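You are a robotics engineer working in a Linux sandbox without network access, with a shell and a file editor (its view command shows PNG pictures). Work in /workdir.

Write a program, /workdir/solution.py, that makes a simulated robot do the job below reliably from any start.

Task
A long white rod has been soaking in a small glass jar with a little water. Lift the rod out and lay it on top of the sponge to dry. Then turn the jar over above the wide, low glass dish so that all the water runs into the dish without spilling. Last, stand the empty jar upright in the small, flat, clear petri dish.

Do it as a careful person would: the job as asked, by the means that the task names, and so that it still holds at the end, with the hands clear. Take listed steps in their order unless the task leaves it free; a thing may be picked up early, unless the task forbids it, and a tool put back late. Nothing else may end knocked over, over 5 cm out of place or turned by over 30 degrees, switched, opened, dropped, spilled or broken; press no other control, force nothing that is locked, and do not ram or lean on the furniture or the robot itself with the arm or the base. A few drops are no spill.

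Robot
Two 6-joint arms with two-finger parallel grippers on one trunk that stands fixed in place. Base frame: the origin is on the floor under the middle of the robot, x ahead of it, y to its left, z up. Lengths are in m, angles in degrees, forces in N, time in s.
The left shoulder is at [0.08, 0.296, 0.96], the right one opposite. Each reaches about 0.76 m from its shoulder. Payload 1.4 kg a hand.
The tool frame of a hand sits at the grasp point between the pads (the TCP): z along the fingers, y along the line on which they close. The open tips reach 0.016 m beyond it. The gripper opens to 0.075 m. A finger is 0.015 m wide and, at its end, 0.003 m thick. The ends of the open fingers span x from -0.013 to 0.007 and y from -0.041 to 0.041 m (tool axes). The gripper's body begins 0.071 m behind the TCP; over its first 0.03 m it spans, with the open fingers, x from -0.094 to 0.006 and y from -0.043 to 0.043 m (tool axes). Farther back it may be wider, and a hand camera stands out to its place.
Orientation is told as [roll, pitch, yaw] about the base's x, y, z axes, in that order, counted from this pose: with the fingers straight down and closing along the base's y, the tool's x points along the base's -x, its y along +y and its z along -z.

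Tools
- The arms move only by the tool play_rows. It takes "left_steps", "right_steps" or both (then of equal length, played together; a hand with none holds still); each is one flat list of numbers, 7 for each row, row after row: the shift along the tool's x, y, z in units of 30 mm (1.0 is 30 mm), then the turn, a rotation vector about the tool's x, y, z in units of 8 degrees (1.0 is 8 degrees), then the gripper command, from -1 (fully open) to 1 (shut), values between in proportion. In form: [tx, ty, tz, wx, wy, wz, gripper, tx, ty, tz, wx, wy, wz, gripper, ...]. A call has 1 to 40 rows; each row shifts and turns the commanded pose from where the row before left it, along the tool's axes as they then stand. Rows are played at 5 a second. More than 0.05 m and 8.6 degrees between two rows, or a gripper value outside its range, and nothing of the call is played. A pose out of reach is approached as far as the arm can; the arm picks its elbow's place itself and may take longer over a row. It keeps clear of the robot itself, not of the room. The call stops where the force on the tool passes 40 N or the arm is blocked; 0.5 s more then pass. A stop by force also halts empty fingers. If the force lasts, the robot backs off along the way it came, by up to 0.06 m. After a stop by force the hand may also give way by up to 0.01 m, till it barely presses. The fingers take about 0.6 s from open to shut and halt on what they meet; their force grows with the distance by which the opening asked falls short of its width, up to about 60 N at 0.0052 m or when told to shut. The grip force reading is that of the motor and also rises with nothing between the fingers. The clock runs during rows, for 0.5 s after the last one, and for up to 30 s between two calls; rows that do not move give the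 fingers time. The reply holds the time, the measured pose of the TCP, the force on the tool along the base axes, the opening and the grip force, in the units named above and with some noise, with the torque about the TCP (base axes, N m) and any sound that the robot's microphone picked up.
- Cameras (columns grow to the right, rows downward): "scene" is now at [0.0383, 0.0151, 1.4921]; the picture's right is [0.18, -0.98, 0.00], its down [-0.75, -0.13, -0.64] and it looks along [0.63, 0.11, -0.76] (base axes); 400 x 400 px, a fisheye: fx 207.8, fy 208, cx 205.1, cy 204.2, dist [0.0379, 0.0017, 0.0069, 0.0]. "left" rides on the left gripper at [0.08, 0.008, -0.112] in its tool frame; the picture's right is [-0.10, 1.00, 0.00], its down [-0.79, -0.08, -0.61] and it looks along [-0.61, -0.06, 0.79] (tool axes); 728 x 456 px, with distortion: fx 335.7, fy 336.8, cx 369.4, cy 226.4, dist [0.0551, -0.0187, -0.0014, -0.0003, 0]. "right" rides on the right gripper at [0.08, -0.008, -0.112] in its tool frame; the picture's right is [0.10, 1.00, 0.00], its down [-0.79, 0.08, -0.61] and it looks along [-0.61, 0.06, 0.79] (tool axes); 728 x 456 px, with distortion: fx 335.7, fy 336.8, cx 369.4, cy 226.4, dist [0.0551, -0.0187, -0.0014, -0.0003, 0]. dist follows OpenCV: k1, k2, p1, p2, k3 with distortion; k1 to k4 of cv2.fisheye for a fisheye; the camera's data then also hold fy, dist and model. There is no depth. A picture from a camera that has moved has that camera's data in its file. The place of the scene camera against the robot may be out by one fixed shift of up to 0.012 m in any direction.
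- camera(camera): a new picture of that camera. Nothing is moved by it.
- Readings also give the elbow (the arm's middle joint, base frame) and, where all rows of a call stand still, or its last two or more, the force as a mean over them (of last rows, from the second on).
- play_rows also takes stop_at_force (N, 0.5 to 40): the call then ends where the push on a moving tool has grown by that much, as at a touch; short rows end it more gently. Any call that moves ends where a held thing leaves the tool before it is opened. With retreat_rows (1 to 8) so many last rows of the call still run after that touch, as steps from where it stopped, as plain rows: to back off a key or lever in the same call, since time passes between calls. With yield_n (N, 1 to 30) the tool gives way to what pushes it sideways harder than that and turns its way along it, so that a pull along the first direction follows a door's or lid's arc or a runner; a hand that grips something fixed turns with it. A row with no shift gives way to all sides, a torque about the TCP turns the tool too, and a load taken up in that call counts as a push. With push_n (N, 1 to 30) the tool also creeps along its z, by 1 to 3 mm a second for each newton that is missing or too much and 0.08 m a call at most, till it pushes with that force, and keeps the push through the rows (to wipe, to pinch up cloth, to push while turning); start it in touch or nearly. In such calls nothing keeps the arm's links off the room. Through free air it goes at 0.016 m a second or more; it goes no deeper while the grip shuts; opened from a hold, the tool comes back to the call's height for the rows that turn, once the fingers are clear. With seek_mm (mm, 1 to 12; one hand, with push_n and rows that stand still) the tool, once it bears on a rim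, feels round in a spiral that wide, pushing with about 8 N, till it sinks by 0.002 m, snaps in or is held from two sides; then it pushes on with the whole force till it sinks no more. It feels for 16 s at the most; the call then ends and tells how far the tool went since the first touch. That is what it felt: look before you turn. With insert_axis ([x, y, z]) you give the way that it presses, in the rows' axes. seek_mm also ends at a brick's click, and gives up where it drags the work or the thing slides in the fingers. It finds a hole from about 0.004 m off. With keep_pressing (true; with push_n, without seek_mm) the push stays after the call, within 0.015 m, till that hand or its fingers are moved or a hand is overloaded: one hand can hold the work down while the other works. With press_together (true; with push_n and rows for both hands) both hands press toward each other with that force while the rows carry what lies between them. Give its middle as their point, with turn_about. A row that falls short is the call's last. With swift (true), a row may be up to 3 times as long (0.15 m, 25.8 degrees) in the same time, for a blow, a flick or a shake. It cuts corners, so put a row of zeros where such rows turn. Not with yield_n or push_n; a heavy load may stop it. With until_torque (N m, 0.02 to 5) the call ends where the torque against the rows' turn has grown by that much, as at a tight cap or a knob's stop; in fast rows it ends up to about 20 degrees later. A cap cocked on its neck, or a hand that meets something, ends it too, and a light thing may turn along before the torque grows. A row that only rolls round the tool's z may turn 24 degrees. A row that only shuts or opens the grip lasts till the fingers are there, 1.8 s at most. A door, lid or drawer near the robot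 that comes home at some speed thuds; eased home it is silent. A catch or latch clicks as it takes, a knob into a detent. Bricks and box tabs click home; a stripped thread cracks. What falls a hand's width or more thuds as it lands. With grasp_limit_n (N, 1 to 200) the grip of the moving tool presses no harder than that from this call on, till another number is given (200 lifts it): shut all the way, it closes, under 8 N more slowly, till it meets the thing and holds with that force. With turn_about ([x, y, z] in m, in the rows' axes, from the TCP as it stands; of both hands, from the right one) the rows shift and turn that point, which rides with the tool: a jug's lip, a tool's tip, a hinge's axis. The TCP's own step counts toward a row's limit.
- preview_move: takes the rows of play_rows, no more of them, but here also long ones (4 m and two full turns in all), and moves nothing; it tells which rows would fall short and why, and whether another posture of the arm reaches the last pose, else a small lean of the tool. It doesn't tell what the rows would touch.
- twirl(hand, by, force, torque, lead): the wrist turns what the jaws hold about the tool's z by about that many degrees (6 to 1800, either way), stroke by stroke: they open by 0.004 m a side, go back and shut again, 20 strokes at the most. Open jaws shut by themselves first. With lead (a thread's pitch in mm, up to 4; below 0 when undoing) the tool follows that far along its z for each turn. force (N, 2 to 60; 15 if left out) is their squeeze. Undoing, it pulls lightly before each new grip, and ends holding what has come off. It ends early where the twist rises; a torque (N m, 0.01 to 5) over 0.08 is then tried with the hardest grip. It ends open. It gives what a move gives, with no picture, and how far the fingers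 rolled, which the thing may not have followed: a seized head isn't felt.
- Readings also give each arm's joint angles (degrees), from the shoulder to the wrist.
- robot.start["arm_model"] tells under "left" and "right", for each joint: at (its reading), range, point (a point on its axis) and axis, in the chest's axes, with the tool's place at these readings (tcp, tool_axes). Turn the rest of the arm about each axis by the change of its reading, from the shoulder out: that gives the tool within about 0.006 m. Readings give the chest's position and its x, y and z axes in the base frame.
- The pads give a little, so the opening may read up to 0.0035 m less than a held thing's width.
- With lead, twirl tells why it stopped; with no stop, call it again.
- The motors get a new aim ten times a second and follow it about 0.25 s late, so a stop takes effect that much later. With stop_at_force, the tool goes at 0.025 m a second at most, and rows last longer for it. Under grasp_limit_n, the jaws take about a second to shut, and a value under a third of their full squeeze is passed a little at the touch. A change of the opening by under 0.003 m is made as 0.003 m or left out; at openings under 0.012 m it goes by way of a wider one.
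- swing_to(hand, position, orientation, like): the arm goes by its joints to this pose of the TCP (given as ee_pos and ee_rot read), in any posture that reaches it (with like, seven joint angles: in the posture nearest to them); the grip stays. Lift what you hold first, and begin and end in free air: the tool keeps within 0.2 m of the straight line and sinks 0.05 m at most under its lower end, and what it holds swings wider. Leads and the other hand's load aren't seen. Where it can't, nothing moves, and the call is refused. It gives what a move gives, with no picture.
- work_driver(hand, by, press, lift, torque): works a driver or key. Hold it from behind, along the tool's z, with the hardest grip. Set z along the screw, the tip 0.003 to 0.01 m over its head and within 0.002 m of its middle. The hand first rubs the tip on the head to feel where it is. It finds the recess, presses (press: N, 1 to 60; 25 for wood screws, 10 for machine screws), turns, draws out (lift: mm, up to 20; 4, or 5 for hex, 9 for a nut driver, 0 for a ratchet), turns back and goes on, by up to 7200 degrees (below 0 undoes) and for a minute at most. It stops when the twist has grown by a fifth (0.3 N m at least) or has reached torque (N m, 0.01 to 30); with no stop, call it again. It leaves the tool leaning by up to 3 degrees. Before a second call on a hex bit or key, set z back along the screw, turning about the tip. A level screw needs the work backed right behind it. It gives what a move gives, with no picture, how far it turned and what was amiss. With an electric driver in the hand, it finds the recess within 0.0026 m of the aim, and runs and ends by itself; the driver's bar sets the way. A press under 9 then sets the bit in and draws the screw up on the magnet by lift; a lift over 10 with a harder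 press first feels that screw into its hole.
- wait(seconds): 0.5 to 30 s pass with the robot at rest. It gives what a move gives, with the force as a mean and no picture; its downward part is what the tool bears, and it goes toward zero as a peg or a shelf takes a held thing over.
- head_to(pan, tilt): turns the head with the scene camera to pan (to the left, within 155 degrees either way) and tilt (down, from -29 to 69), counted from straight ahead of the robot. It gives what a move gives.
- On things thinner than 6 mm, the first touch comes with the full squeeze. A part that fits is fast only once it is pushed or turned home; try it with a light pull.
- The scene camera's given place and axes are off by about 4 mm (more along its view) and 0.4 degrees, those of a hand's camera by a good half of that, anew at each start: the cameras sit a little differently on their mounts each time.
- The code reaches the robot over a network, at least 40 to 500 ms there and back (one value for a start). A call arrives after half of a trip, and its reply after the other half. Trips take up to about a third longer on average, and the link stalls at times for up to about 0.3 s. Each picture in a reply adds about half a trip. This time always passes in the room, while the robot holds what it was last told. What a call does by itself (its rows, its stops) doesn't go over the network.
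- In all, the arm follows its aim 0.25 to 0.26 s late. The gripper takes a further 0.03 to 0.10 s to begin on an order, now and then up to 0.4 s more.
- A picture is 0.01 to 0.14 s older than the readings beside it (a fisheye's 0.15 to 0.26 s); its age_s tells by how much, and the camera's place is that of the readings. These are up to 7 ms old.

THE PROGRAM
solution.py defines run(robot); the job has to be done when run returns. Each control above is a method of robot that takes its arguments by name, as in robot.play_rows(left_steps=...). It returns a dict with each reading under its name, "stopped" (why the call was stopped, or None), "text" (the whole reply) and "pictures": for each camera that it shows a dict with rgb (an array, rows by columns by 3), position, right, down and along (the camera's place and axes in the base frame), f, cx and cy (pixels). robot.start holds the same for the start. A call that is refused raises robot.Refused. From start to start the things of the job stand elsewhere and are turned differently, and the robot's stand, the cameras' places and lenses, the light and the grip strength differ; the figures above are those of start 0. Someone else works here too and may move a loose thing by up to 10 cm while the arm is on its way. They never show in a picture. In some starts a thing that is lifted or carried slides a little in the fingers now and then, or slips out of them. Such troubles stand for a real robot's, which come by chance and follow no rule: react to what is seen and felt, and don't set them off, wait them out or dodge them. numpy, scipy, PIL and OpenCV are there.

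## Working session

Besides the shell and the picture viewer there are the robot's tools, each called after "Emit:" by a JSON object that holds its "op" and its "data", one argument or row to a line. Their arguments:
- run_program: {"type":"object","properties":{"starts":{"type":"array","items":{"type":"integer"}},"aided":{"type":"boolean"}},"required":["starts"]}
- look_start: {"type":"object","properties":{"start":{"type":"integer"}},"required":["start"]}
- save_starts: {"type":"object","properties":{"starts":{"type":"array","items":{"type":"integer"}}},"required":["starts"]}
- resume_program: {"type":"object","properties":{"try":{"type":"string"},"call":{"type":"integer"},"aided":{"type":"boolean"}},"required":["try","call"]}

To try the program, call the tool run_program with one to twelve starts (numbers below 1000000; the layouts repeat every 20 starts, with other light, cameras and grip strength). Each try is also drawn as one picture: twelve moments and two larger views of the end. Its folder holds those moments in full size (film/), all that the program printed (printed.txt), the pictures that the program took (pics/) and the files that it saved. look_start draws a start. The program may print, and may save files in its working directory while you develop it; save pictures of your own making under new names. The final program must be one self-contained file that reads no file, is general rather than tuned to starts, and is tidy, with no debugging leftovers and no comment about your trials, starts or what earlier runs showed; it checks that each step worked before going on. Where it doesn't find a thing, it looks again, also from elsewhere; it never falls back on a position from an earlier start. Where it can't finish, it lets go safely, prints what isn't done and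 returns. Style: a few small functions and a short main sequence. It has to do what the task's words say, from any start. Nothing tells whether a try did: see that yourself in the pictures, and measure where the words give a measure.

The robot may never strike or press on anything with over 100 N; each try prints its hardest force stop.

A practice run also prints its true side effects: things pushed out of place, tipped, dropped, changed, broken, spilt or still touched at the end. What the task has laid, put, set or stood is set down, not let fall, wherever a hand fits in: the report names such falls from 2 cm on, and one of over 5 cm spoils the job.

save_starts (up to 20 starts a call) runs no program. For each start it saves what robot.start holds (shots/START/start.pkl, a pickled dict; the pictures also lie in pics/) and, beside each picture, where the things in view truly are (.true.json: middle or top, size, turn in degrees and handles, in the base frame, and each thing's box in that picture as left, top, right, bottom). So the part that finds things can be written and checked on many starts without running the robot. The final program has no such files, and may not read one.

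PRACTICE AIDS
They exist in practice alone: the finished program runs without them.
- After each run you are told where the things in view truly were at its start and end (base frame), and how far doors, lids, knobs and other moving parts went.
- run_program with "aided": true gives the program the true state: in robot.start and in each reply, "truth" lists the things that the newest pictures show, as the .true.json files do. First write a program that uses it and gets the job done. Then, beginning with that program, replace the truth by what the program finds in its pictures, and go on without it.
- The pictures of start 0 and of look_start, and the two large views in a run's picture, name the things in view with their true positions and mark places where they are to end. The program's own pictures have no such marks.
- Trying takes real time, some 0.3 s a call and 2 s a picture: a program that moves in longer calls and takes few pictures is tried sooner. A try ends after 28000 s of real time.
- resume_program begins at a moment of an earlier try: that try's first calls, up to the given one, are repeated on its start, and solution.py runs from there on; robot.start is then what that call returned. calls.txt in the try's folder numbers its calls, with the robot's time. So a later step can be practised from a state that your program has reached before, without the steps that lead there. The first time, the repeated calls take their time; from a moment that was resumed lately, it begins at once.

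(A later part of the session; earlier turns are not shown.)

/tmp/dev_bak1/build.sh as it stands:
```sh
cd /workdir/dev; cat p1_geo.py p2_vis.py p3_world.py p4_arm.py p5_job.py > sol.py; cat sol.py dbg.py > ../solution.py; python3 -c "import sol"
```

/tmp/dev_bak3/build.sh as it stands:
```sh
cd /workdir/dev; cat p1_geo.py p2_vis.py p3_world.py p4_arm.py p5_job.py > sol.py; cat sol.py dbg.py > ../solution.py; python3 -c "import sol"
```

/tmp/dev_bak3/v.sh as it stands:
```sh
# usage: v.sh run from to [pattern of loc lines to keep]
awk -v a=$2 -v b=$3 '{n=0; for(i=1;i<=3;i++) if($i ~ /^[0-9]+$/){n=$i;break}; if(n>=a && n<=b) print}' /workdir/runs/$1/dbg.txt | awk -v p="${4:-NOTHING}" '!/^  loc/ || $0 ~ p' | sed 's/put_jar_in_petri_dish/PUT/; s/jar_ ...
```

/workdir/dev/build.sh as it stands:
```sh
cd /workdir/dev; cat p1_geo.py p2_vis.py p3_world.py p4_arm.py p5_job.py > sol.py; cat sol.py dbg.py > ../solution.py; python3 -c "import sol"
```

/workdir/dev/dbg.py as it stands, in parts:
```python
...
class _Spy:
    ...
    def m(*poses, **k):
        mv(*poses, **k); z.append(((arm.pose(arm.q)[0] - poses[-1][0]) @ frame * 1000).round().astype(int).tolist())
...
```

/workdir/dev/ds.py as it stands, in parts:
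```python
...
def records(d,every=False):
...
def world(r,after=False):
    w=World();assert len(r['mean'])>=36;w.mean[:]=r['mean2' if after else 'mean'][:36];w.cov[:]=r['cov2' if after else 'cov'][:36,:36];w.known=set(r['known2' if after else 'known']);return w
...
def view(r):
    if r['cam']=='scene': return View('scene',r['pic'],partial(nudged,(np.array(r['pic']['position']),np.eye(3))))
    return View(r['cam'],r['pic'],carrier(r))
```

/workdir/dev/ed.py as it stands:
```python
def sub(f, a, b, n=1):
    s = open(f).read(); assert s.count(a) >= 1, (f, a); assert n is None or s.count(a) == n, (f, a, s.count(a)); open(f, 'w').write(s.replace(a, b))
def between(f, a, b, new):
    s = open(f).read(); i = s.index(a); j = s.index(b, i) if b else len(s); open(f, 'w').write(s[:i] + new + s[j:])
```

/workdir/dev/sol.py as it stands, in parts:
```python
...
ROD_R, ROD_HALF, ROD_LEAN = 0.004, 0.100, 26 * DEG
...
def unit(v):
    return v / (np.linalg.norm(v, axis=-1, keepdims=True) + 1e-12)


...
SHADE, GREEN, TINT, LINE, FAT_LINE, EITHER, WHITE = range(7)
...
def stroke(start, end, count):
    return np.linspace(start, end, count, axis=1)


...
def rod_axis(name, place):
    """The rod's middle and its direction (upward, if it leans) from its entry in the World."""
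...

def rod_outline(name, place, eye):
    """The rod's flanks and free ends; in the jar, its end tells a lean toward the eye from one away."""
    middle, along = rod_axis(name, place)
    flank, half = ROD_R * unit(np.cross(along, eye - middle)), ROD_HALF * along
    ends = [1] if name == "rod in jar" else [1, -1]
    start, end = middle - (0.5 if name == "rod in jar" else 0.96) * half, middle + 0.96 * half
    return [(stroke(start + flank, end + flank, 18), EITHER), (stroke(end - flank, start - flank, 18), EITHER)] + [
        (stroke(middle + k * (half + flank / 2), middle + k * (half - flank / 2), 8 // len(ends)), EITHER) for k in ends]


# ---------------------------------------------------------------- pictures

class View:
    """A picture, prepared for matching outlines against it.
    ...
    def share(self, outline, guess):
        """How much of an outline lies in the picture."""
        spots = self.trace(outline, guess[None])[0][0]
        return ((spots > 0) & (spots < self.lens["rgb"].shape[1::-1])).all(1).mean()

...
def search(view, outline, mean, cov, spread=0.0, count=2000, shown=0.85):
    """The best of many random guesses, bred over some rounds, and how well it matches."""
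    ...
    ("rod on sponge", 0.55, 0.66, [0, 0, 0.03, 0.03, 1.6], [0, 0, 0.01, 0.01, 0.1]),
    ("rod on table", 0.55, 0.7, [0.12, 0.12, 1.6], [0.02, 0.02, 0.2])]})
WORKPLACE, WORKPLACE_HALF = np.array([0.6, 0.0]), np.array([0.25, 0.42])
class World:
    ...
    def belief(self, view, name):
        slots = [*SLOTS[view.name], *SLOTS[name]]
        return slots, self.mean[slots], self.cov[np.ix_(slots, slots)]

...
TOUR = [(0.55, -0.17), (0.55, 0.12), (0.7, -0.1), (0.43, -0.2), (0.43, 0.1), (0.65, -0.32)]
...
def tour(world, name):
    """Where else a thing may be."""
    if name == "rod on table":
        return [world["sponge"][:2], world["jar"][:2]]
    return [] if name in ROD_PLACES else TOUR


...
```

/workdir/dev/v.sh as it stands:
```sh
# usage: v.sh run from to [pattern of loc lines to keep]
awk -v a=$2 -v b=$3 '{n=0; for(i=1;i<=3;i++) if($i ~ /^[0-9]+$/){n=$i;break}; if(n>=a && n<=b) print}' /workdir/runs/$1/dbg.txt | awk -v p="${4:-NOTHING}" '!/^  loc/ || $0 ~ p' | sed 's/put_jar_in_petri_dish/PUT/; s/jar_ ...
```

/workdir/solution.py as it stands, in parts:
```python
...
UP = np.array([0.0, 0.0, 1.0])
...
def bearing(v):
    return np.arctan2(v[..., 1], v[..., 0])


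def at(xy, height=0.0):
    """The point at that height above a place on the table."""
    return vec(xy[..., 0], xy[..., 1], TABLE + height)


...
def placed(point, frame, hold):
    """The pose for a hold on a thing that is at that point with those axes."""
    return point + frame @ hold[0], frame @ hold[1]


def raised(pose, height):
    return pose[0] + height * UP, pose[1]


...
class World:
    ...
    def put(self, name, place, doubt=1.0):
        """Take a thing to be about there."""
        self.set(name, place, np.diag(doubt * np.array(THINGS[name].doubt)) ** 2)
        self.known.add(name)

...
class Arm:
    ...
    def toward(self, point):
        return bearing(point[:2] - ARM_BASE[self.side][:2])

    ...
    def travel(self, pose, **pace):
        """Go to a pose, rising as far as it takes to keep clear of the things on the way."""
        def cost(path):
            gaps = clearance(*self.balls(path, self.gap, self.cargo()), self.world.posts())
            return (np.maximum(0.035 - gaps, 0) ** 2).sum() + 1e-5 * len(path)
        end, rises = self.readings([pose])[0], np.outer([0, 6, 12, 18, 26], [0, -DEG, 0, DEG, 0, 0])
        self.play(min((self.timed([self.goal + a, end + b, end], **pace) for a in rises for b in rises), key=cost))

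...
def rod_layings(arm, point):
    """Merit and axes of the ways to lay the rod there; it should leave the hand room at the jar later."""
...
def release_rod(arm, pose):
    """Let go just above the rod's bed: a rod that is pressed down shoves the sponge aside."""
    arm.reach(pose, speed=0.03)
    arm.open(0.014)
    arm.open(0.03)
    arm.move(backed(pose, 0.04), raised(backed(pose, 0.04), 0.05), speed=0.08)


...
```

```bash
cd /workdir/dev; sh v.sh 053_start11 120 170 "jar" | cut -c1-150 | tail -50; sh build.sh; cat >> ../solution.py <<'E'
_lay = lay_rod; _N = []
def lay_rod(arm):
    _N.append(1)
    if len(_N) == 1:
        w = arm.world
        p = at(w["sponge"][:2] + [0.01, -0.11], 0.012)
        opts = list(rod_layings(arm, p + 0.012 * UP))
        if opts:
            fr = max(opts, key=lambda o: o[0] + 3 * abs(np.cos(bearing(o[1][:, 0]) - arm.toward(p))))[1]
            arm.travel(raised(placed(p, fr, arm.hold), 0.1)); release_rod(arm, placed(p, fr, arm.hold))
            w.put("rod on sponge", [0, 0, 0, 0, 0], doubt=0.6); print('rod put on the table'); return
    _lay(arm)
E
```

```text
== 126 313.3 PUT>stand_jar>set_down>set_down
 ~ 126 rod jar [0.59, -0.238, 0.939] tilt 1
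 ~ 128 tri dish [0.589, -0.235, 0.887] tilt 0
 stands 128 7.9
== 129 321.0 PUT>stand_jar>lift_jar
 ~ 130 rod jar [0.59, -0.238, 0.992] tilt 1
TROUBLE 130 the jar didn't get down to the petri dish's floor
== 131 326.8 start_afresh>let_go>put_jar_by>hover
 ~ 131 rod jar [0.627, -0.021, 1.015] tilt 1
 settle 131 0 left [-1. -1. -0.8] q [27. 54. 29. 46. -1. 1.]
 gauge 132 [0.89] None hold [-2.6 0.8 45. ] pitch 38.5 roll -0.1 jar at [ 0.629 -0.026 1.025] tilt 1.0
== 133 333.6 start_afresh>let_go>put_jar_by>set_down>set_down>lower>lower
 ~ 133 rod jar [0.635, -0.017, 1.006] tilt 1
 ~ 134 rod jar [0.637, -0.016, 1.002] tilt 0
 ~ 135 rod jar [0.637, -0.015, 0.982] tilt 1
 ~ 137 rod jar [0.637, -0.015, 0.967] tilt 1
 ~ 138 rod jar [0.636, -0.016, 0.96] tilt 1
 ~ 139 rod jar [0.637, -0.015, 0.957] tilt 0
 ~ 140 rod jar [0.637, -0.015, 0.95] tilt 0
 ~ 141 rod jar [0.636, -0.016, 0.938] tilt 1
 ~ 142 rod jar [0.639, -0.014, 0.935] tilt 1
 ~ 143 rod jar [0.641, -0.014, 0.936] tilt 2
 lower 132 13.8 [[-4, -1, -2], [-1, 0, 2], [0, 0, -8], [-1, 0, 1], [0, 0, -7], [-1, 0, -7], [0, -1, -2], [1, -1, -2], [-1, -1, -6], [3, 0, -
== 145 362.9 start_afresh>let_go>put_jar_by>set_down>set_down
 ~ 145 rod jar [0.635, -0.016, 0.939] tilt 0
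 ~ 146 rod jar [0.633, -0.017, 0.935] tilt 1
 stands 147 12.2
== 148 371.0 start_afresh>let_go>put_jar_by>release_jar
== 150 376.0 IS_IN>find>spot><genexpr>
 loc 151 scene jar OK [0.68, 0.69] [ 0.638 -0.021 0. ] [ 5. -4.]
 loc 152 right jar OK [0.7] [ 0.638 -0.021 0. ] [ 5. -4.]
 loc 154 scene jar OK [0.7, 0.7] [ 0.638 -0.021 0. ] [ 5. -4.]
 loc 155 right jar OK [0.62, 0.62] [ 0.638 -0.021 0. ] [ 5. -4.]
== 156 388.2 PUT>take_jar>find>spot><genexpr>
 loc 157 scene jar OK [0.7, 0.7] [ 0.638 -0.021 0. ] [ 5. -4.]
 loc 158 right jar OK [0.61, 0.62] [ 0.639 -0.021 0. ] [ 6. -4.]
== 159 394.6 PUT>take_jar
 ~ 159 rod jar [0.683, -0.006, 0.935] tilt 0
 settle 159 0 left [-0.2 0.4 2.7] q [25. 27. 87. 9. 5. -3.]
 loc 160 right jar -- [0.29] [ 0.639 -0.021 0. ] [-44. -15.]
== 161 406.5 PUT>take_jar>look_again>find>spot><genexpr>
 loc 162 scene jar JUMP [0.33, 0.69] [ 0.685 -0.01 0. ] [ 2. -4.]
 loc 163 right jar OK [0.68, 0.67] [ 0.688 -0.011 0. ] [ 5. -5.]
TROUBLE 163 the jar has moved
== 164 410.7 IS_IN>find>spot><genexpr>
 loc 165 scene jar OK [0.68, 0.69] [ 0.688 -0.011 0. ] [ 5. -5.]
 loc 166 right jar OK [0.66] [ 0.689 -0.011 -0. ] [ 6. -5.]
 loc 168 scene jar OK [0.68, 0.69] [ 0.689 -0.011 -0. ] [ 6. -5.]
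 loc 169 right jar OK [0.66, 0.66] [ 0.689 -0.011 -0. ] [ 6. -5.]
== 170 426.1 PUT>take_jar>find>spot><genexpr>
```

Emit:
{"op": "run_program", "data": {
  "starts": [4,10],
  "aided": true
}}

```text
start 4: the program ran to its end; ended at 677 s after 258 calls; force stops 0; side effects: none; picture: runs/054_start4/film.png
truly, at the start (base frame, m): white stirring rod middle [0.651, -0.029, 0.98], turned -45.0 degrees; sponge middle [0.501, 0.001, 0.896]; rod jar middle [0.636, -0.014, 0.935], turned -45.0 degrees; crystallising dish middle [0.596, 0.185, 0.922], turned 30.0 degrees; petri dish middle [0.553, -0.177, 0.887], turned 48.0 degrees; lab wipes box middle [0.545, 0.468, 1.051], turned -56.0 degrees; masking tape roll middle [0.771, -0.255, 0.904], turned -45.0 degrees
truly, at the end (base frame, m): white stirring rod middle [0.465, 0.002, 0.916], turned 80.0 degrees; sponge middle [0.466, -0.002, 0.896]; rod jar middle [0.547, -0.175, 0.939], turned -57.0 degrees; crystallising dish middle [0.596, 0.185, 0.922], turned 30.0 degrees; petri dish middle [0.553, -0.176, 0.887], turned 47.0 degrees; lab wipes box middle [0.545, 0.468, 1.051], turned -56.0 degrees
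rod put on the table
trouble at 95 the rod on table has moved
trouble at 184 the jar didn't get down to the petri dish's floor

start 10: the program ran to its end; ended at 1109 s after 489 calls; force stops 0; side effects: none; picture: runs/054_start10/film.png
truly, at the start (base frame, m): white stirring rod middle [0.651, -0.029, 0.98], turned -45.0 degrees; sponge middle [0.479, 0.039, 0.896]; rod jar middle [0.636, -0.014, 0.935], turned -45.0 degrees; crystallising dish middle [0.605, 0.185, 0.922], turned 124.0 degrees; petri dish middle [0.566, -0.086, 0.887], turned 60.0 degrees; lab wipes box middle [0.545, 0.468, 1.051], turned -56.0 degrees; masking tape roll middle [0.771, -0.255, 0.904], turned -45.0 degrees
truly, at the end (base frame, m): white stirring rod middle [0.503, -0.093, 0.884], turned -19.0 degrees; sponge middle [0.464, 0.051, 0.896]; rod jar middle [0.637, -0.014, 0.935], turned -45.0 degrees; crystallising dish middle [0.605, 0.185, 0.922], turned 124.0 degrees; petri dish middle [0.566, -0.086, 0.887], turned 60.0 degrees; lab wipes box middle [0.545, 0.468, 1.051], turned -56.0 degrees
rod put on the table
trouble at 80 the rod wasn't found
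trouble at 116 the rod wasn't found
trouble at 152 the rod wasn't found
trouble at 188 the rod wasn't found
trouble at 224 the rod wasn't found
trouble at 260 the rod wasn't found
trouble at 296 the rod wasn't found
trouble at 332 the rod wasn't found
trouble at 374 the rod wasn't found
trouble at 410 the rod wasn't found
trouble at 452 the rod wasn't found
trouble at 488 the rod wasn't found
trouble at 488 the rod wasn't found
Not done: lay the rod on the sponge; empty the jar into the wide dish; stand the jar in the petri dish; see that the rod still lies on the sponge (the rod wasn't found).
```

```bash
cd /workdir/dev; for s in 4 10; do echo "-- $s"; grep -E "~ [0-9]+ (sponge|ring rod)|TROUBLE|^==" ../runs/054_start$s/dbg.txt | grep -v "spot" | awk '{n=$2; if(n>=33 && n<=125) print}' | cut -c1-100 | head -36; done; grep "rod on table" ../runs/054_start10/dbg.txt | head -8 | cut -c1-140;  grep "rod on table" ../runs/054_start4/dbg.txt | head -12 | cut -c1-140
```

```text
-- 4
    ~ 37 ring rod [0.638, -0.013, 1.121] tilt 1
== 38 92.3 dry_rod>lay_rod
    ~ 38 ring rod [0.489, -0.127, 0.983] tilt 90
== 39 98.4 dry_rod>lay_rod>release_rod
    ~ 39 ring rod [0.515, -0.11, 0.909] tilt 90
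    ~ 39 sponge [0.51, 0.002, 0.904] tilt None
    ~ 41 ring rod [0.518, -0.111, 0.904] tilt 90
    ~ 41 sponge [0.512, 0.001, 0.903] tilt None
    ~ 42 ring rod [0.516, -0.111, 0.903] tilt 90
    ~ 44 ring rod [0.526, -0.116, 0.884] tilt 90
    ~ 44 sponge [0.51, 0.002, 0.901] tilt None
    ~ 45 sponge [0.507, 0.003, 0.899] tilt None
    ~ 46 sponge [0.468, 0.007, 0.896] tilt None
== 78 190.7 dry_rod>take_rod
== 86 212.2 dry_rod>take_rod>look_again
== 87 222.9 dry_rod>take_rod
TROUBLE 95 the rod on table has moved
== 99 247.3 dry_rod>take_rod
== 104 261.9 dry_rod>take_rod>look_again
== 105 271.1 dry_rod>take_rod
== 111 280.7 dry_rod>take_rod>look_again
== 112 290.2 dry_rod>take_rod
    ~ 118 ring rod [0.524, -0.115, 0.884] tilt 90
    ~ 119 ring rod [0.526, -0.114, 0.919] tilt 91
== 120 306.6 dry_rod>lay_rod>lay_rod
    ~ 121 ring rod [0.426, -0.011, 0.996] tilt 91
    ~ 123 ring rod [0.45, 0.001, 0.987] tilt 91
    ~ 124 ring rod [0.464, 0.01, 0.927] tilt 91
    ~ 125 ring rod [0.464, 0.009, 0.929] tilt 91
-- 10
    ~ 33 ring rod [0.65, -0.027, 0.98] tilt 26
    ~ 34 ring rod [0.638, -0.02, 1.123] tilt 1
== 35 84.2 dry_rod>lay_rod
    ~ 35 ring rod [0.467, -0.105, 0.968] tilt 91
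== 36 90.2 dry_rod>lay_rod>release_rod
    ~ 36 ring rod [0.496, -0.086, 0.905] tilt 90
    ~ 36 sponge [0.485, 0.04, 0.904] tilt None
    ~ 37 ring rod [0.496, -0.087, 0.903] tilt 90
    ~ 38 sponge [0.485, 0.04, 0.902] tilt None
    ~ 40 ring rod [0.497, -0.086, 0.901] tilt 91
    ~ 41 ring rod [0.503, -0.093, 0.884] tilt 90
    ~ 42 sponge [0.482, 0.042, 0.898] tilt None
    ~ 43 sponge [0.464, 0.051, 0.896] tilt None
TROUBLE 80 the rod wasn't found
TROUBLE 116 the rod wasn't found
  loc 68 right rod on table -- [0.69] [0.469 0.047 0.   ] [-34. 140.]
  loc 71 right rod on table JUMP [0.74] [0.722 0.063 0.554] [219. 156.]
  loc 74 right rod on table JUMP [0.25, 0.75] [0.736 0.165 0.765] [233. 258.]
  loc 77 right rod on table -- [0.14, 0.7] [0.735 0.164 0.766] [232. 257.]
  loc 80 right rod on table JUMP [0.24, 0.75] [0.733 0.143 0.576] [230. 236.]
  loc 104 right rod on table -- [0.63] [0.469 0.047 0.576] [-34. 140.]
  loc 107 right rod on table JUMP [0.73] [0.744 0.077 0.554] [241. 170.]
  loc 110 right rod on table JUMP [0.19, 0.78] [0.756 0.003 0.462] [253.  96.]
  loc 71 right rod on table JUMP [0.91] [ 0.523 -0.11   1.095] [-3.  6.]
  loc 74 right rod on table JUMP [0.74, 0.82] [ 0.467 -0.137  1.822] [-59. -21.]
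  loc 77 right rod on table OK [0.8, 0.84] [ 0.467 -0.137  1.822] [-59. -21.]
  loc 82 right rod on table -- [0.39] [ 0.466 -0.137  1.821] [-60. -21.]
  loc 85 right rod on table OK [0.76, 0.81] [ 0.465 -0.137  1.821] [-61. -21.]
  loc 89 right rod on table -- [0.21] [ 0.465 -0.137  1.82 ] [-61. -21.]
  loc 92 right rod on table JUMP [0.75, 0.86] [ 0.525 -0.112  1.121] [-1.  4.]
  loc 95 right rod on table OK [0.86, 0.86] [ 0.526 -0.112  1.12 ] [-0.  4.]
TROUBLE 95 the rod on table has moved
  loc 98 right rod on table OK [0.83, 0.85] [ 0.525 -0.112  1.12 ] [-1.  4.]
  loc 100 right rod on table -- [0.64] [ 0.525 -0.112  1.12 ] [-1.  4.]
  loc 103 right rod on table OK [0.84, 0.82] [ 0.525 -0.112  1.12 ] [-1.  4.]
```

```bash
cd /workdir/dev; cat > rt.py <<'E'
"""best matches of the rod on the table, at the true place and anywhere round it, for different weights of its ends"""
import sys
from ds import *
def mk(n):
    def outline(place, eye):
        middle, along = rod_axis('rod on table', place)
        flank, half = ROD_R * unit(np.cross(along, eye - middle)), ROD_HALF * along
        start, end = middle - 0.96 * half, middle + 0.96 * half
        return [(stroke(start + flank, end + flank, 18), EITHER), (stroke(end - flank, start - flank, 18), EITHER)] + [
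            (stroke(middle + k * (half + flank / 2), middle + k * (half - flank / 2), n), EITHER) for k in (1,-1)]
    return outline
for d,ns in (('054_start4',(68,71,74,77,85,92,95)),('054_start10',(56,68,71,74,77,80,104,107))):
    for r in records('../runs/'+d):
        if r['n'] not in ns or r['cam']!='right': continue
        v=view(r);w=world(r);T=r['T']['rod'];w.put('rod on table',[*T['centre'][:2],np.radians(T['yaw']+90)],.3);_,mean,cov=w.belief(v,'rod on table');row='%s %d share %.1f'%(d[9:],r['n'],v.share(mk(4),mean))
        for n in (4,10):
            a=search(v,mk(n),mean,cov)[1];m=mean.copy();m[6:8]=world(r)['rod on table'][:2] if 'rod on table' in r['known'] else w['sponge'][:2]
            g,b=search(v,mk(n),m,cov,[.12,.12,1.6],10000);row+=' | true %.2f any %.2f %s'%(a,b,((g[6:8]-T['centre'][:2])*1e3).round())
        print(row,flush=True)
E
python3 rt.py
```

```text
4 68 share 0.8 | true 0.86 any 0.84 [3. 3.] | true 0.79 any 0.76 [ 2. -1.]
4 71 share 0.8 | true 0.92 any 0.92 [ 5. 14.] | true 0.87 any 0.85 [-1. 14.]
4 74 share 1.0 | true 0.84 any 0.84 [-11.  -7.] | true 0.79 any 0.77 [-1.  2.]
4 77 share 1.0 | true 0.87 any 0.85 [-55.  -4.] | true 0.82 any 0.76 [-60.  -7.]
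4 85 share 1.0 | true 0.87 any 0.85 [1. 4.] | true 0.82 any 0.80 [11. -2.]
4 92 share 1.0 | true 0.90 any 0.90 [ -9. -11.] | true 0.85 any 0.82 [-8.  5.]
4 95 share 1.0 | true 0.87 any 0.86 [-1.  1.] | true 0.83 any 0.81 [ 0. -1.]
10 56 share 0.3 | true 0.30 any 0.46 [109. 259.] | true 0.35 any 0.50 [ 98. 250.]
10 68 share 0.6 | true 0.71 any 0.67 [-96. 241.] | true 0.67 any 0.64 [-109.  296.]
10 71 share 0.3 | true 0.31 any 0.47 [ 93. 267.] | true 0.36 any 0.52 [ 96. 264.]
10 74 share 0.0 | true -0.00 any 0.76 [230. 259.] | true 0.01 any 0.66 [258.  89.]
10 77 share 0.0 | true -0.00 any 0.81 [256. 144.] | true -0.00 any 0.62 [235. 222.]
10 80 share 0.0 | true -0.00 any 0.75 [230. 234.] | true -0.00 any 0.66 [233. 235.]
10 104 share 0.6 | true 0.68 any 0.63 [-102.  259.] | true 0.64 any 0.58 [-130.  261.]
10 107 share 0.3 | true 0.33 any 0.50 [ 99. 263.] | true 0.37 any 0.56 [ 91. 271.]
```

```bash
cd /workdir/dev; python3 - <<'E'
from ed import *
between('p2_vis.py','def rod_outline','# ---------------------------------------------------------------- pictures','''def rod_outline(name, place, eye):
    """The rod's flanks and free ends. In the jar its end tells a lean toward the eye from one away;
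    on the table its ends tell it from other long edges."""
    middle, along = rod_axis(name, place)
    flank, half = ROD_R * unit(np.cross(along, eye - middle)), ROD_HALF * along
    ends, weight, shown = {"rod in jar": ([1], 8, 0.5), "rod on sponge": ([1, -1], 4, 0.96),
                           "rod on table": ([1, -1], 10, 0.96)}[name]
    start, end = middle - shown * half, middle + 0.96 * half
    return [(stroke(start + flank, end + flank, 18), EITHER), (stroke(end - flank, start - flank, 18), EITHER)] + [
        (stroke(middle + k * (half + flank / 2), middle + k * (half - flank / 2), weight), EITHER) for k in ends]


''')
sub('p3_world.py','("rod on table", 0.55, 0.7,','("rod on table", 0.6, 0.72,')
sub('p5_job.py','return [world["sponge"][:2], world["jar"][:2]]','return [world["sponge"][:2], world["jar"][:2], *TOUR]')
E
sh build.sh; cp sol.py ../solution.py; python3 -m pyflakes sol.py 2>&1 | head; awk 'length>120' sol.py | wc -l; wc -l sol.py; awk 'length>120 {print FILENAME": "FNR": "length}' p?_*.py
```

```text
python3.13: No module named pyflakes
5
1235 sol.py
p2_vis.py: 100: 121
p3_world.py: 29: 123
p3_world.py: 109: 125
p5_job.py: 127: 123
p5_job.py: 439: 121
```

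```bash
cd /workdir/dev; sh build.sh; rm -rf /tmp/dev_bak4; cp -r /workdir/dev /tmp/dev_bak4; df -h /workdir | tail -1
```

```text
/dev/vda        252G   11G   71G  14% /
```

Emit:
{"op": "run_program", "data": {
  "starts": [106,108,109,110,115,117,118,119,100,102,103,107],
  "aided": true
}}

```text
start 106: the program ran to its end; ended at 661 s after 263 calls; force stops 0; side effects: none; picture: runs/055_start106/film.png
truly, at the start (base frame, m): white stirring rod middle [0.651, -0.099, 0.98], turned -45.0 degrees; sponge middle [0.503, -0.075, 0.896]; rod jar middle [0.636, -0.085, 0.935], turned -45.0 degrees; crystallising dish middle [0.562, 0.109, 0.922], turned -45.0 degrees; petri dish middle [0.549, -0.258, 0.887], turned 30.0 degrees; lab wipes box middle [0.545, 0.398, 1.051], turned -56.0 degrees; masking tape roll middle [0.771, -0.326, 0.904], turned -45.0 degrees; grey spray bottle middle [0.607, 0.573, 1.035], turned -55.0 degrees
truly, at the end (base frame, m): white stirring rod middle [0.503, -0.075, 0.916], turned 50.0 degrees; sponge middle [0.503, -0.075, 0.896]; rod jar middle [0.556, -0.259, 0.944], turned -99.0 degrees; crystallising dish middle [0.562, 0.109, 0.922], turned -45.0 degrees; petri dish middle [0.553, -0.259, 0.887], turned 30.0 degrees; lab wipes box middle [0.545, 0.398, 1.051], turned -56.0 degrees; grey spray bottle middle [0.607, 0.573, 1.035], turned -55.0 degrees
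trouble at 104 the jar didn't get down to the petri dish's floor
trouble at 167 the jar didn't get down to the petri dish's floor
trouble at 206 the jar has moved

start 108: the program ran to its end; ended at 296 s after 108 calls; force stops 0; side effects: none; picture: runs/055_start108/film.png
truly, at the start (base frame, m): white stirring rod middle [0.686, -0.064, 0.98], turned -45.0 degrees; sponge middle [0.576, -0.098, 0.896]; rod jar middle [0.672, -0.049, 0.935], turned -45.0 degrees; crystallising dish middle [0.63, 0.125, 0.922], turned 48.0 degrees; petri dish middle [0.634, -0.247, 0.887], turned -110.0 degrees; lab wipes box middle [0.581, 0.433, 1.051], turned -56.0 degrees; masking tape roll middle [0.806, -0.29, 0.904], turned -45.0 degrees
truly, at the end (base frame, m): white stirring rod middle [0.575, -0.091, 0.916], turned -179.0 degrees; sponge middle [0.576, -0.098, 0.896]; rod jar middle [0.632, -0.246, 0.939], turned -62.0 degrees; crystallising dish middle [0.63, 0.125, 0.922], turned 47.0 degrees; petri dish middle [0.635, -0.247, 0.887], turned -110.0 degrees; lab wipes box middle [0.581, 0.433, 1.051], turned -56.0 degrees

start 109: the program ran to its end; ended at 307 s after 109 calls; force stops 0; side effects: none; picture: runs/055_start109/film.png
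truly, at the start (base frame, m): white stirring rod middle [0.651, -0.029, 0.98], turned -45.0 degrees; sponge middle [0.499, -0.022, 0.896]; rod jar middle [0.636, -0.014, 0.935], turned -45.0 degrees; crystallising dish middle [0.562, 0.18, 0.922], turned -45.0 degrees; petri dish middle [0.552, -0.19, 0.887], turned 123.0 degrees; lab wipes box middle [0.545, 0.468, 1.051], turned -56.0 degrees; masking tape roll middle [0.771, -0.255, 0.904], turned -45.0 degrees
truly, at the end (base frame, m): white stirring rod middle [0.493, -0.021, 0.916], turned -120.0 degrees; sponge middle [0.498, -0.022, 0.896]; rod jar middle [0.556, -0.19, 0.939], turned -68.0 degrees; crystallising dish middle [0.562, 0.18, 0.922], turned -45.0 degrees; petri dish middle [0.553, -0.189, 0.887], turned 123.0 degrees; lab wipes box middle [0.545, 0.468, 1.051], turned -56.0 degrees
truly, parts that move: grey spray bottle trigger turns from 0 (shut) to 20 (open) degrees: -0 at the start, -0 to -0 on the way, -0 at the end

start 110: the program ran to its end; ended at 300 s after 108 calls; force stops 0; side effects: none; picture: runs/055_start110/film.png
truly, at the start (base frame, m): white stirring rod middle [0.651, -0.029, 0.98], turned -45.0 degrees; sponge middle [0.479, 0.039, 0.896]; rod jar middle [0.636, -0.014, 0.935], turned -45.0 degrees; crystallising dish middle [0.605, 0.185, 0.922], turned 124.0 degrees; petri dish middle [0.566, -0.086, 0.887], turned 60.0 degrees; lab wipes box middle [0.545, 0.468, 1.051], turned -56.0 degrees; masking tape roll middle [0.771, -0.255, 0.904], turned -45.0 degrees
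truly, at the end (base frame, m): white stirring rod middle [0.481, 0.034, 0.916], turned 48.0 degrees; sponge middle [0.479, 0.039, 0.896]; rod jar middle [0.568, -0.088, 0.939], turned -53.0 degrees; crystallising dish middle [0.605, 0.185, 0.922], turned 124.0 degrees; petri dish middle [0.567, -0.087, 0.887], turned 60.0 degrees; lab wipes box middle [0.545, 0.468, 1.051], turned -56.0 degrees
truly, parts that move: grey spray bottle trigger turns from 0 (shut) to 20 (open) degrees: -0 at the start, -0 to -0 on the way, -0 at the end
trouble at 54 the jar can't be taken to its next place

start 115: the program ran to its end; ended at 488 s after 184 calls; force stops 0; side effects: none; picture: runs/055_start115/film.png
truly, at the start (base frame, m): white stirring rod middle [0.616, 0.007, 0.98], turned -45.0 degrees; sponge middle [0.453, 0.075, 0.896]; rod jar middle [0.601, 0.021, 0.935], turned -45.0 degrees; crystallising dish middle [0.562, 0.2, 0.922], turned 132.0 degrees; petri dish middle [0.531, -0.111, 0.887], turned -46.0 degrees; lab wipes box middle [0.51, 0.504, 1.051], turned -56.0 degrees; masking tape roll middle [0.736, -0.22, 0.904], turned -45.0 degrees; yellow spray bottle middle [0.679, -0.607, 1.06], turned -10.0 degrees
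truly, at the end (base frame, m): white stirring rod middle [0.449, 0.078, 0.916], turned -140.0 degrees; sponge middle [0.453, 0.075, 0.896]; rod jar middle [0.536, -0.109, 0.939], turned -49.0 degrees; crystallising dish middle [0.562, 0.2, 0.922], turned 132.0 degrees; petri dish middle [0.534, -0.11, 0.887], turned -46.0 degrees; lab wipes box middle [0.51, 0.504, 1.051], turned -56.0 degrees
trouble at 91 the jar didn't get down to the petri dish's floor
trouble at 125 the jar has moved

start 117: the program ran to its end; ended at 351 s after 118 calls; force stops 0; side effects: none; picture: runs/055_start117/film.png
truly, at the start (base frame, m): white stirring rod middle [0.651, 0.042, 0.98], turned -45.0 degrees; sponge middle [0.535, -0.008, 0.896]; rod jar middle [0.636, 0.057, 0.935], turned -45.0 degrees; crystallising dish middle [0.562, 0.251, 0.922], turned -45.0 degrees; petri dish middle [0.574, -0.164, 0.887], turned 51.0 degrees; lab wipes box middle [0.545, 0.539, 1.051], turned -56.0 degrees; masking tape roll middle [0.771, -0.184, 0.904], turned -45.0 degrees; yellow spray bottle middle [0.715, -0.571, 1.06], turned -10.0 degrees
truly, at the end (base frame, m): white stirring rod middle [0.537, -0.013, 0.916], turned 36.0 degrees; sponge middle [0.535, -0.008, 0.896]; rod jar middle [0.575, -0.168, 0.939], turned -63.0 degrees; crystallising dish middle [0.562, 0.251, 0.922], turned -45.0 degrees; petri dish middle [0.574, -0.164, 0.887], turned 51.0 degrees; lab wipes box middle [0.545, 0.539, 1.051], turned -56.0 degrees

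start 118: the program ran to its end; ended at 714 s after 280 calls; force stops 0; side effects: none; picture: runs/055_start118/film.png
truly, at the start (base frame, m): white stirring rod middle [0.651, -0.029, 0.98], turned -45.0 degrees; sponge middle [0.514, 0.015, 0.896]; rod jar middle [0.636, -0.014, 0.935], turned -45.0 degrees; crystallising dish middle [0.595, 0.19, 0.922], turned 137.0 degrees; petri dish middle [0.561, -0.171, 0.887], turned 51.0 degrees; lab wipes box middle [0.545, 0.468, 1.051], turned -56.0 degrees; masking tape roll middle [0.771, -0.255, 0.904], turned -45.0 degrees
truly, at the end (base frame, m): white stirring rod middle [0.515, 0.009, 0.916], turned 40.0 degrees; sponge middle [0.514, 0.015, 0.896]; rod jar middle [0.572, -0.171, 0.939], turned -58.0 degrees; crystallising dish middle [0.595, 0.19, 0.922], turned 137.0 degrees; petri dish middle [0.57, -0.171, 0.887], turned 51.0 degrees; lab wipes box middle [0.545, 0.468, 1.051], turned -56.0 degrees
truly, parts that move: grey spray bottle trigger turns from 0 (shut) to 20 (open) degrees: -0 at the start, -0 to -0 on the way, -0 at the end
trouble at 92 the jar didn't get down to the petri dish's floor
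trouble at 153 the jar didn't get down to the petri dish's floor
trouble at 215 the jar didn't get down to the petri dish's floor

start 119: the program ran to its end; ended at 527 s after 179 calls; force stops 0; side effects: none; picture: runs/055_start119/film.png
truly, at the start (base frame, m): white stirring rod middle [0.616, -0.064, 0.98], turned -45.0 degrees; sponge middle [0.453, -0.042, 0.896]; rod jar middle [0.601, -0.049, 0.935], turned -45.0 degrees; crystallising dish middle [0.552, 0.122, 0.922], turned 51.0 degrees; petri dish middle [0.534, -0.19, 0.887], turned -135.0 degrees; lab wipes box middle [0.51, 0.433, 1.051], turned -56.0 degrees; masking tape roll middle [0.736, -0.29, 0.904], turned -45.0 degrees
truly, at the end (base frame, m): white stirring rod middle [0.452, -0.044, 0.916], turned 48.0 degrees; sponge middle [0.453, -0.042, 0.896]; rod jar middle [0.535, -0.19, 0.939], turned -53.0 degrees; crystallising dish middle [0.552, 0.122, 0.922], turned 50.0 degrees; petri dish middle [0.533, -0.189, 0.887], turned -135.0 degrees; lab wipes box middle [0.51, 0.433, 1.051], turned -56.0 degrees
trouble at 91 the jar didn't get down to the petri dish's floor
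trouble at 127 the jar has moved

start 100: the program ran to its end; ended at 373 s after 127 calls; force stops 0; side effects: none; picture: runs/055_start100/film.png
truly, at the start (base frame, m): white stirring rod middle [0.616, -0.064, 0.98], turned -45.0 degrees; sponge middle [0.492, -0.116, 0.896]; rod jar middle [0.601, -0.049, 0.935], turned -45.0 degrees; crystallising dish middle [0.506, 0.144, 0.922], turned 50.0 degrees; petri dish middle [0.618, -0.192, 0.887], turned 109.0 degrees; lab wipes box middle [0.51, 0.433, 1.051], turned -56.0 degrees; masking tape roll middle [0.736, -0.29, 0.904], turned -45.0 degrees
truly, at the end (base frame, m): white stirring rod middle [0.491, -0.116, 0.916], turned -168.0 degrees; sponge middle [0.492, -0.116, 0.896]; rod jar middle [0.618, -0.198, 0.939], turned -35.0 degrees; crystallising dish middle [0.506, 0.144, 0.922], turned 50.0 degrees; petri dish middle [0.618, -0.192, 0.887], turned 109.0 degrees; lab wipes box middle [0.51, 0.433, 1.051], turned -56.0 degrees
trouble at 68 the jar has slid in the fingers

start 102: the program ran to its end; ended at 378 s after 143 calls; force stops 0; side effects: none; picture: runs/055_start102/film.png
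truly, at the start (base frame, m): white stirring rod middle [0.651, -0.029, 0.98], turned -45.0 degrees; sponge middle [0.583, -0.146, 0.896]; rod jar middle [0.636, -0.014, 0.935], turned -45.0 degrees; crystallising dish middle [0.583, 0.156, 0.922], turned -42.0 degrees; petri dish middle [0.728, -0.108, 0.887], turned 132.0 degrees; lab wipes box middle [0.545, 0.468, 1.051], turned -56.0 degrees; masking tape roll middle [0.771, -0.255, 0.904], turned -45.0 degrees
truly, at the end (base frame, m): white stirring rod middle [0.582, -0.152, 0.916], turned 30.0 degrees; sponge middle [0.583, -0.146, 0.896]; rod jar middle [0.731, -0.104, 0.939], turned -46.0 degrees; crystallising dish middle [0.583, 0.156, 0.922], turned -42.0 degrees; petri dish middle [0.735, -0.106, 0.887], turned 132.0 degrees; lab wipes box middle [0.545, 0.468, 1.051], turned -56.0 degrees

start 103: the program ran to its end; ended at 419 s after 160 calls; force stops 0; side effects: none; picture: runs/055_start103/film.png
truly, at the start (base frame, m): white stirring rod middle [0.686, 0.007, 0.98], turned -45.0 degrees; sponge middle [0.584, -0.048, 0.896]; rod jar middle [0.672, 0.021, 0.935], turned -45.0 degrees; crystallising dish middle [0.658, 0.223, 0.922], turned 50.0 degrees; petri dish middle [0.627, -0.176, 0.887], turned 38.0 degrees; lab wipes box middle [0.581, 0.504, 1.051], turned -56.0 degrees; masking tape roll middle [0.806, -0.22, 0.904], turned -45.0 degrees
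truly, at the end (base frame, m): white stirring rod middle [0.593, -0.052, 0.916], turned 39.0 degrees; sponge middle [0.584, -0.048, 0.896]; rod jar middle [0.635, -0.18, 0.939], turned -48.0 degrees; crystallising dish middle [0.658, 0.223, 0.922], turned 50.0 degrees; petri dish middle [0.629, -0.176, 0.887], turned 38.0 degrees; lab wipes box middle [0.581, 0.504, 1.051], turned -56.0 degrees
trouble at 53 the jar can't be taken to its next place
trouble at 107 the jar can't be taken to its next place

start 107: the program ran to its end; ended at 290 s after 102 calls; force stops 0; side effects: none; picture: runs/055_start107/film.png
truly, at the start (base frame, m): white stirring rod middle [0.651, -0.029, 0.98], turned -45.0 degrees; sponge middle [0.532, -0.124, 0.896]; rod jar middle [0.636, -0.014, 0.935], turned -45.0 degrees; crystallising dish middle [0.562, 0.18, 0.922], turned -45.0 degrees; petri dish middle [0.674, -0.172, 0.887], turned 118.0 degrees; lab wipes box middle [0.545, 0.468, 1.051], turned -56.0 degrees; masking tape roll middle [0.771, -0.255, 0.904], turned -45.0 degrees
truly, at the end (base frame, m): white stirring rod middle [0.533, -0.121, 0.916], turned -168.0 degrees; sponge middle [0.532, -0.124, 0.896]; rod jar middle [0.675, -0.173, 0.939], turned -60.0 degrees; crystallising dish middle [0.562, 0.18, 0.922], turned -45.0 degrees; petri dish middle [0.672, -0.172, 0.887], turned 118.0 degrees; lab wipes box middle [0.545, 0.468, 1.051], turned -56.0 degrees
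truly, parts that move: grey spray bottle trigger turns from 0 (shut) to 20 (open) degrees: -0 at the start, -0 to -0 on the way, -0 at the end
```

```bash
cd /workdir/dev; ls; ls ../runs | tail -30; wc -l p*.py; cat v.sh
```

```text
aim.py
base_exp.py
build.sh
d1.py
data.py
dbg.py
ds.py
e1.py
e2.py
e3.py
ed.py
em.py
ev1.py
ev2.py
ev3.py
ev4.py
ex.py
fe.pkl
fe.py
fm.py
fm2.py
fm3.py
fm4.py
fv.py
g3.py
g4.py
gd.pkl
gd.py
gl.py
gm.py
gp.py
gt.pkl
gt.py
gt2.py
gt3.py
gt4.py
gt5.py
gt6.py
gv.py
hs.py
hs2.py
jq.py
jt.py
jt2.pkl
jt2.py
jt3.py
k.py
kin.py
kin0.py
lay.py
ld.py
le.py
lg.py
ln.py
mkres.py
mont.py
old
p1_geo.py
p2_vis.py
p3_world.py
p4_arm.py
p5_job.py
pf.py
pin.py
pl.py
pour0.py
pp.py
prof.py
pv.py
rt.py
sc.py
sk.py
sl.py
sl2.py
sl3.py
so.py
sol.py
st.py
t1.py
t2.py
t_el.py
t_sl.py
tl.py
tp.py
tp2.py
tp3.py
tp4.py
v.sh
vis.py
zz.py
049_start14
050_start14
051_start11
051_start13
051_start14
051_start16
051_start2
051_start26
051_start3
051_start7
052_start0
052_start5
052_start9
053_start1
053_start11
053_start12
054_start10
054_start4
055_start100
055_start102
055_start103
055_start106
055_start107
055_start108
055_start109
055_start110
055_start115
055_start117
055_start118
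055_start119
  151 p1_geo.py
  221 p2_vis.py
  111 p3_world.py
  204 p4_arm.py
  548 p5_job.py
   12 pf.py
   20 pin.py
   12 pl.py
   17 pour0.py
   12 pp.py
   36 prof.py
   11 pv.py
 1355 total
# usage: v.sh run from to [pattern of loc lines to keep]
awk -v a=$2 -v b=$3 '{n=0; for(i=1;i<=3;i++) if($i ~ /^[0-9]+$/){n=$i;break}; if(n>=a && n<=b) print}' /workdir/runs/$1/dbg.txt | awk -v p="${4:-NOTHING}" '!/^  loc/ || $0 ~ p' | sed 's/put_jar_in_petri_dish/PUT/; s/jar_is_in_petri_dish/IS_IN/; s/  */ /g' | cut -c1-140
```

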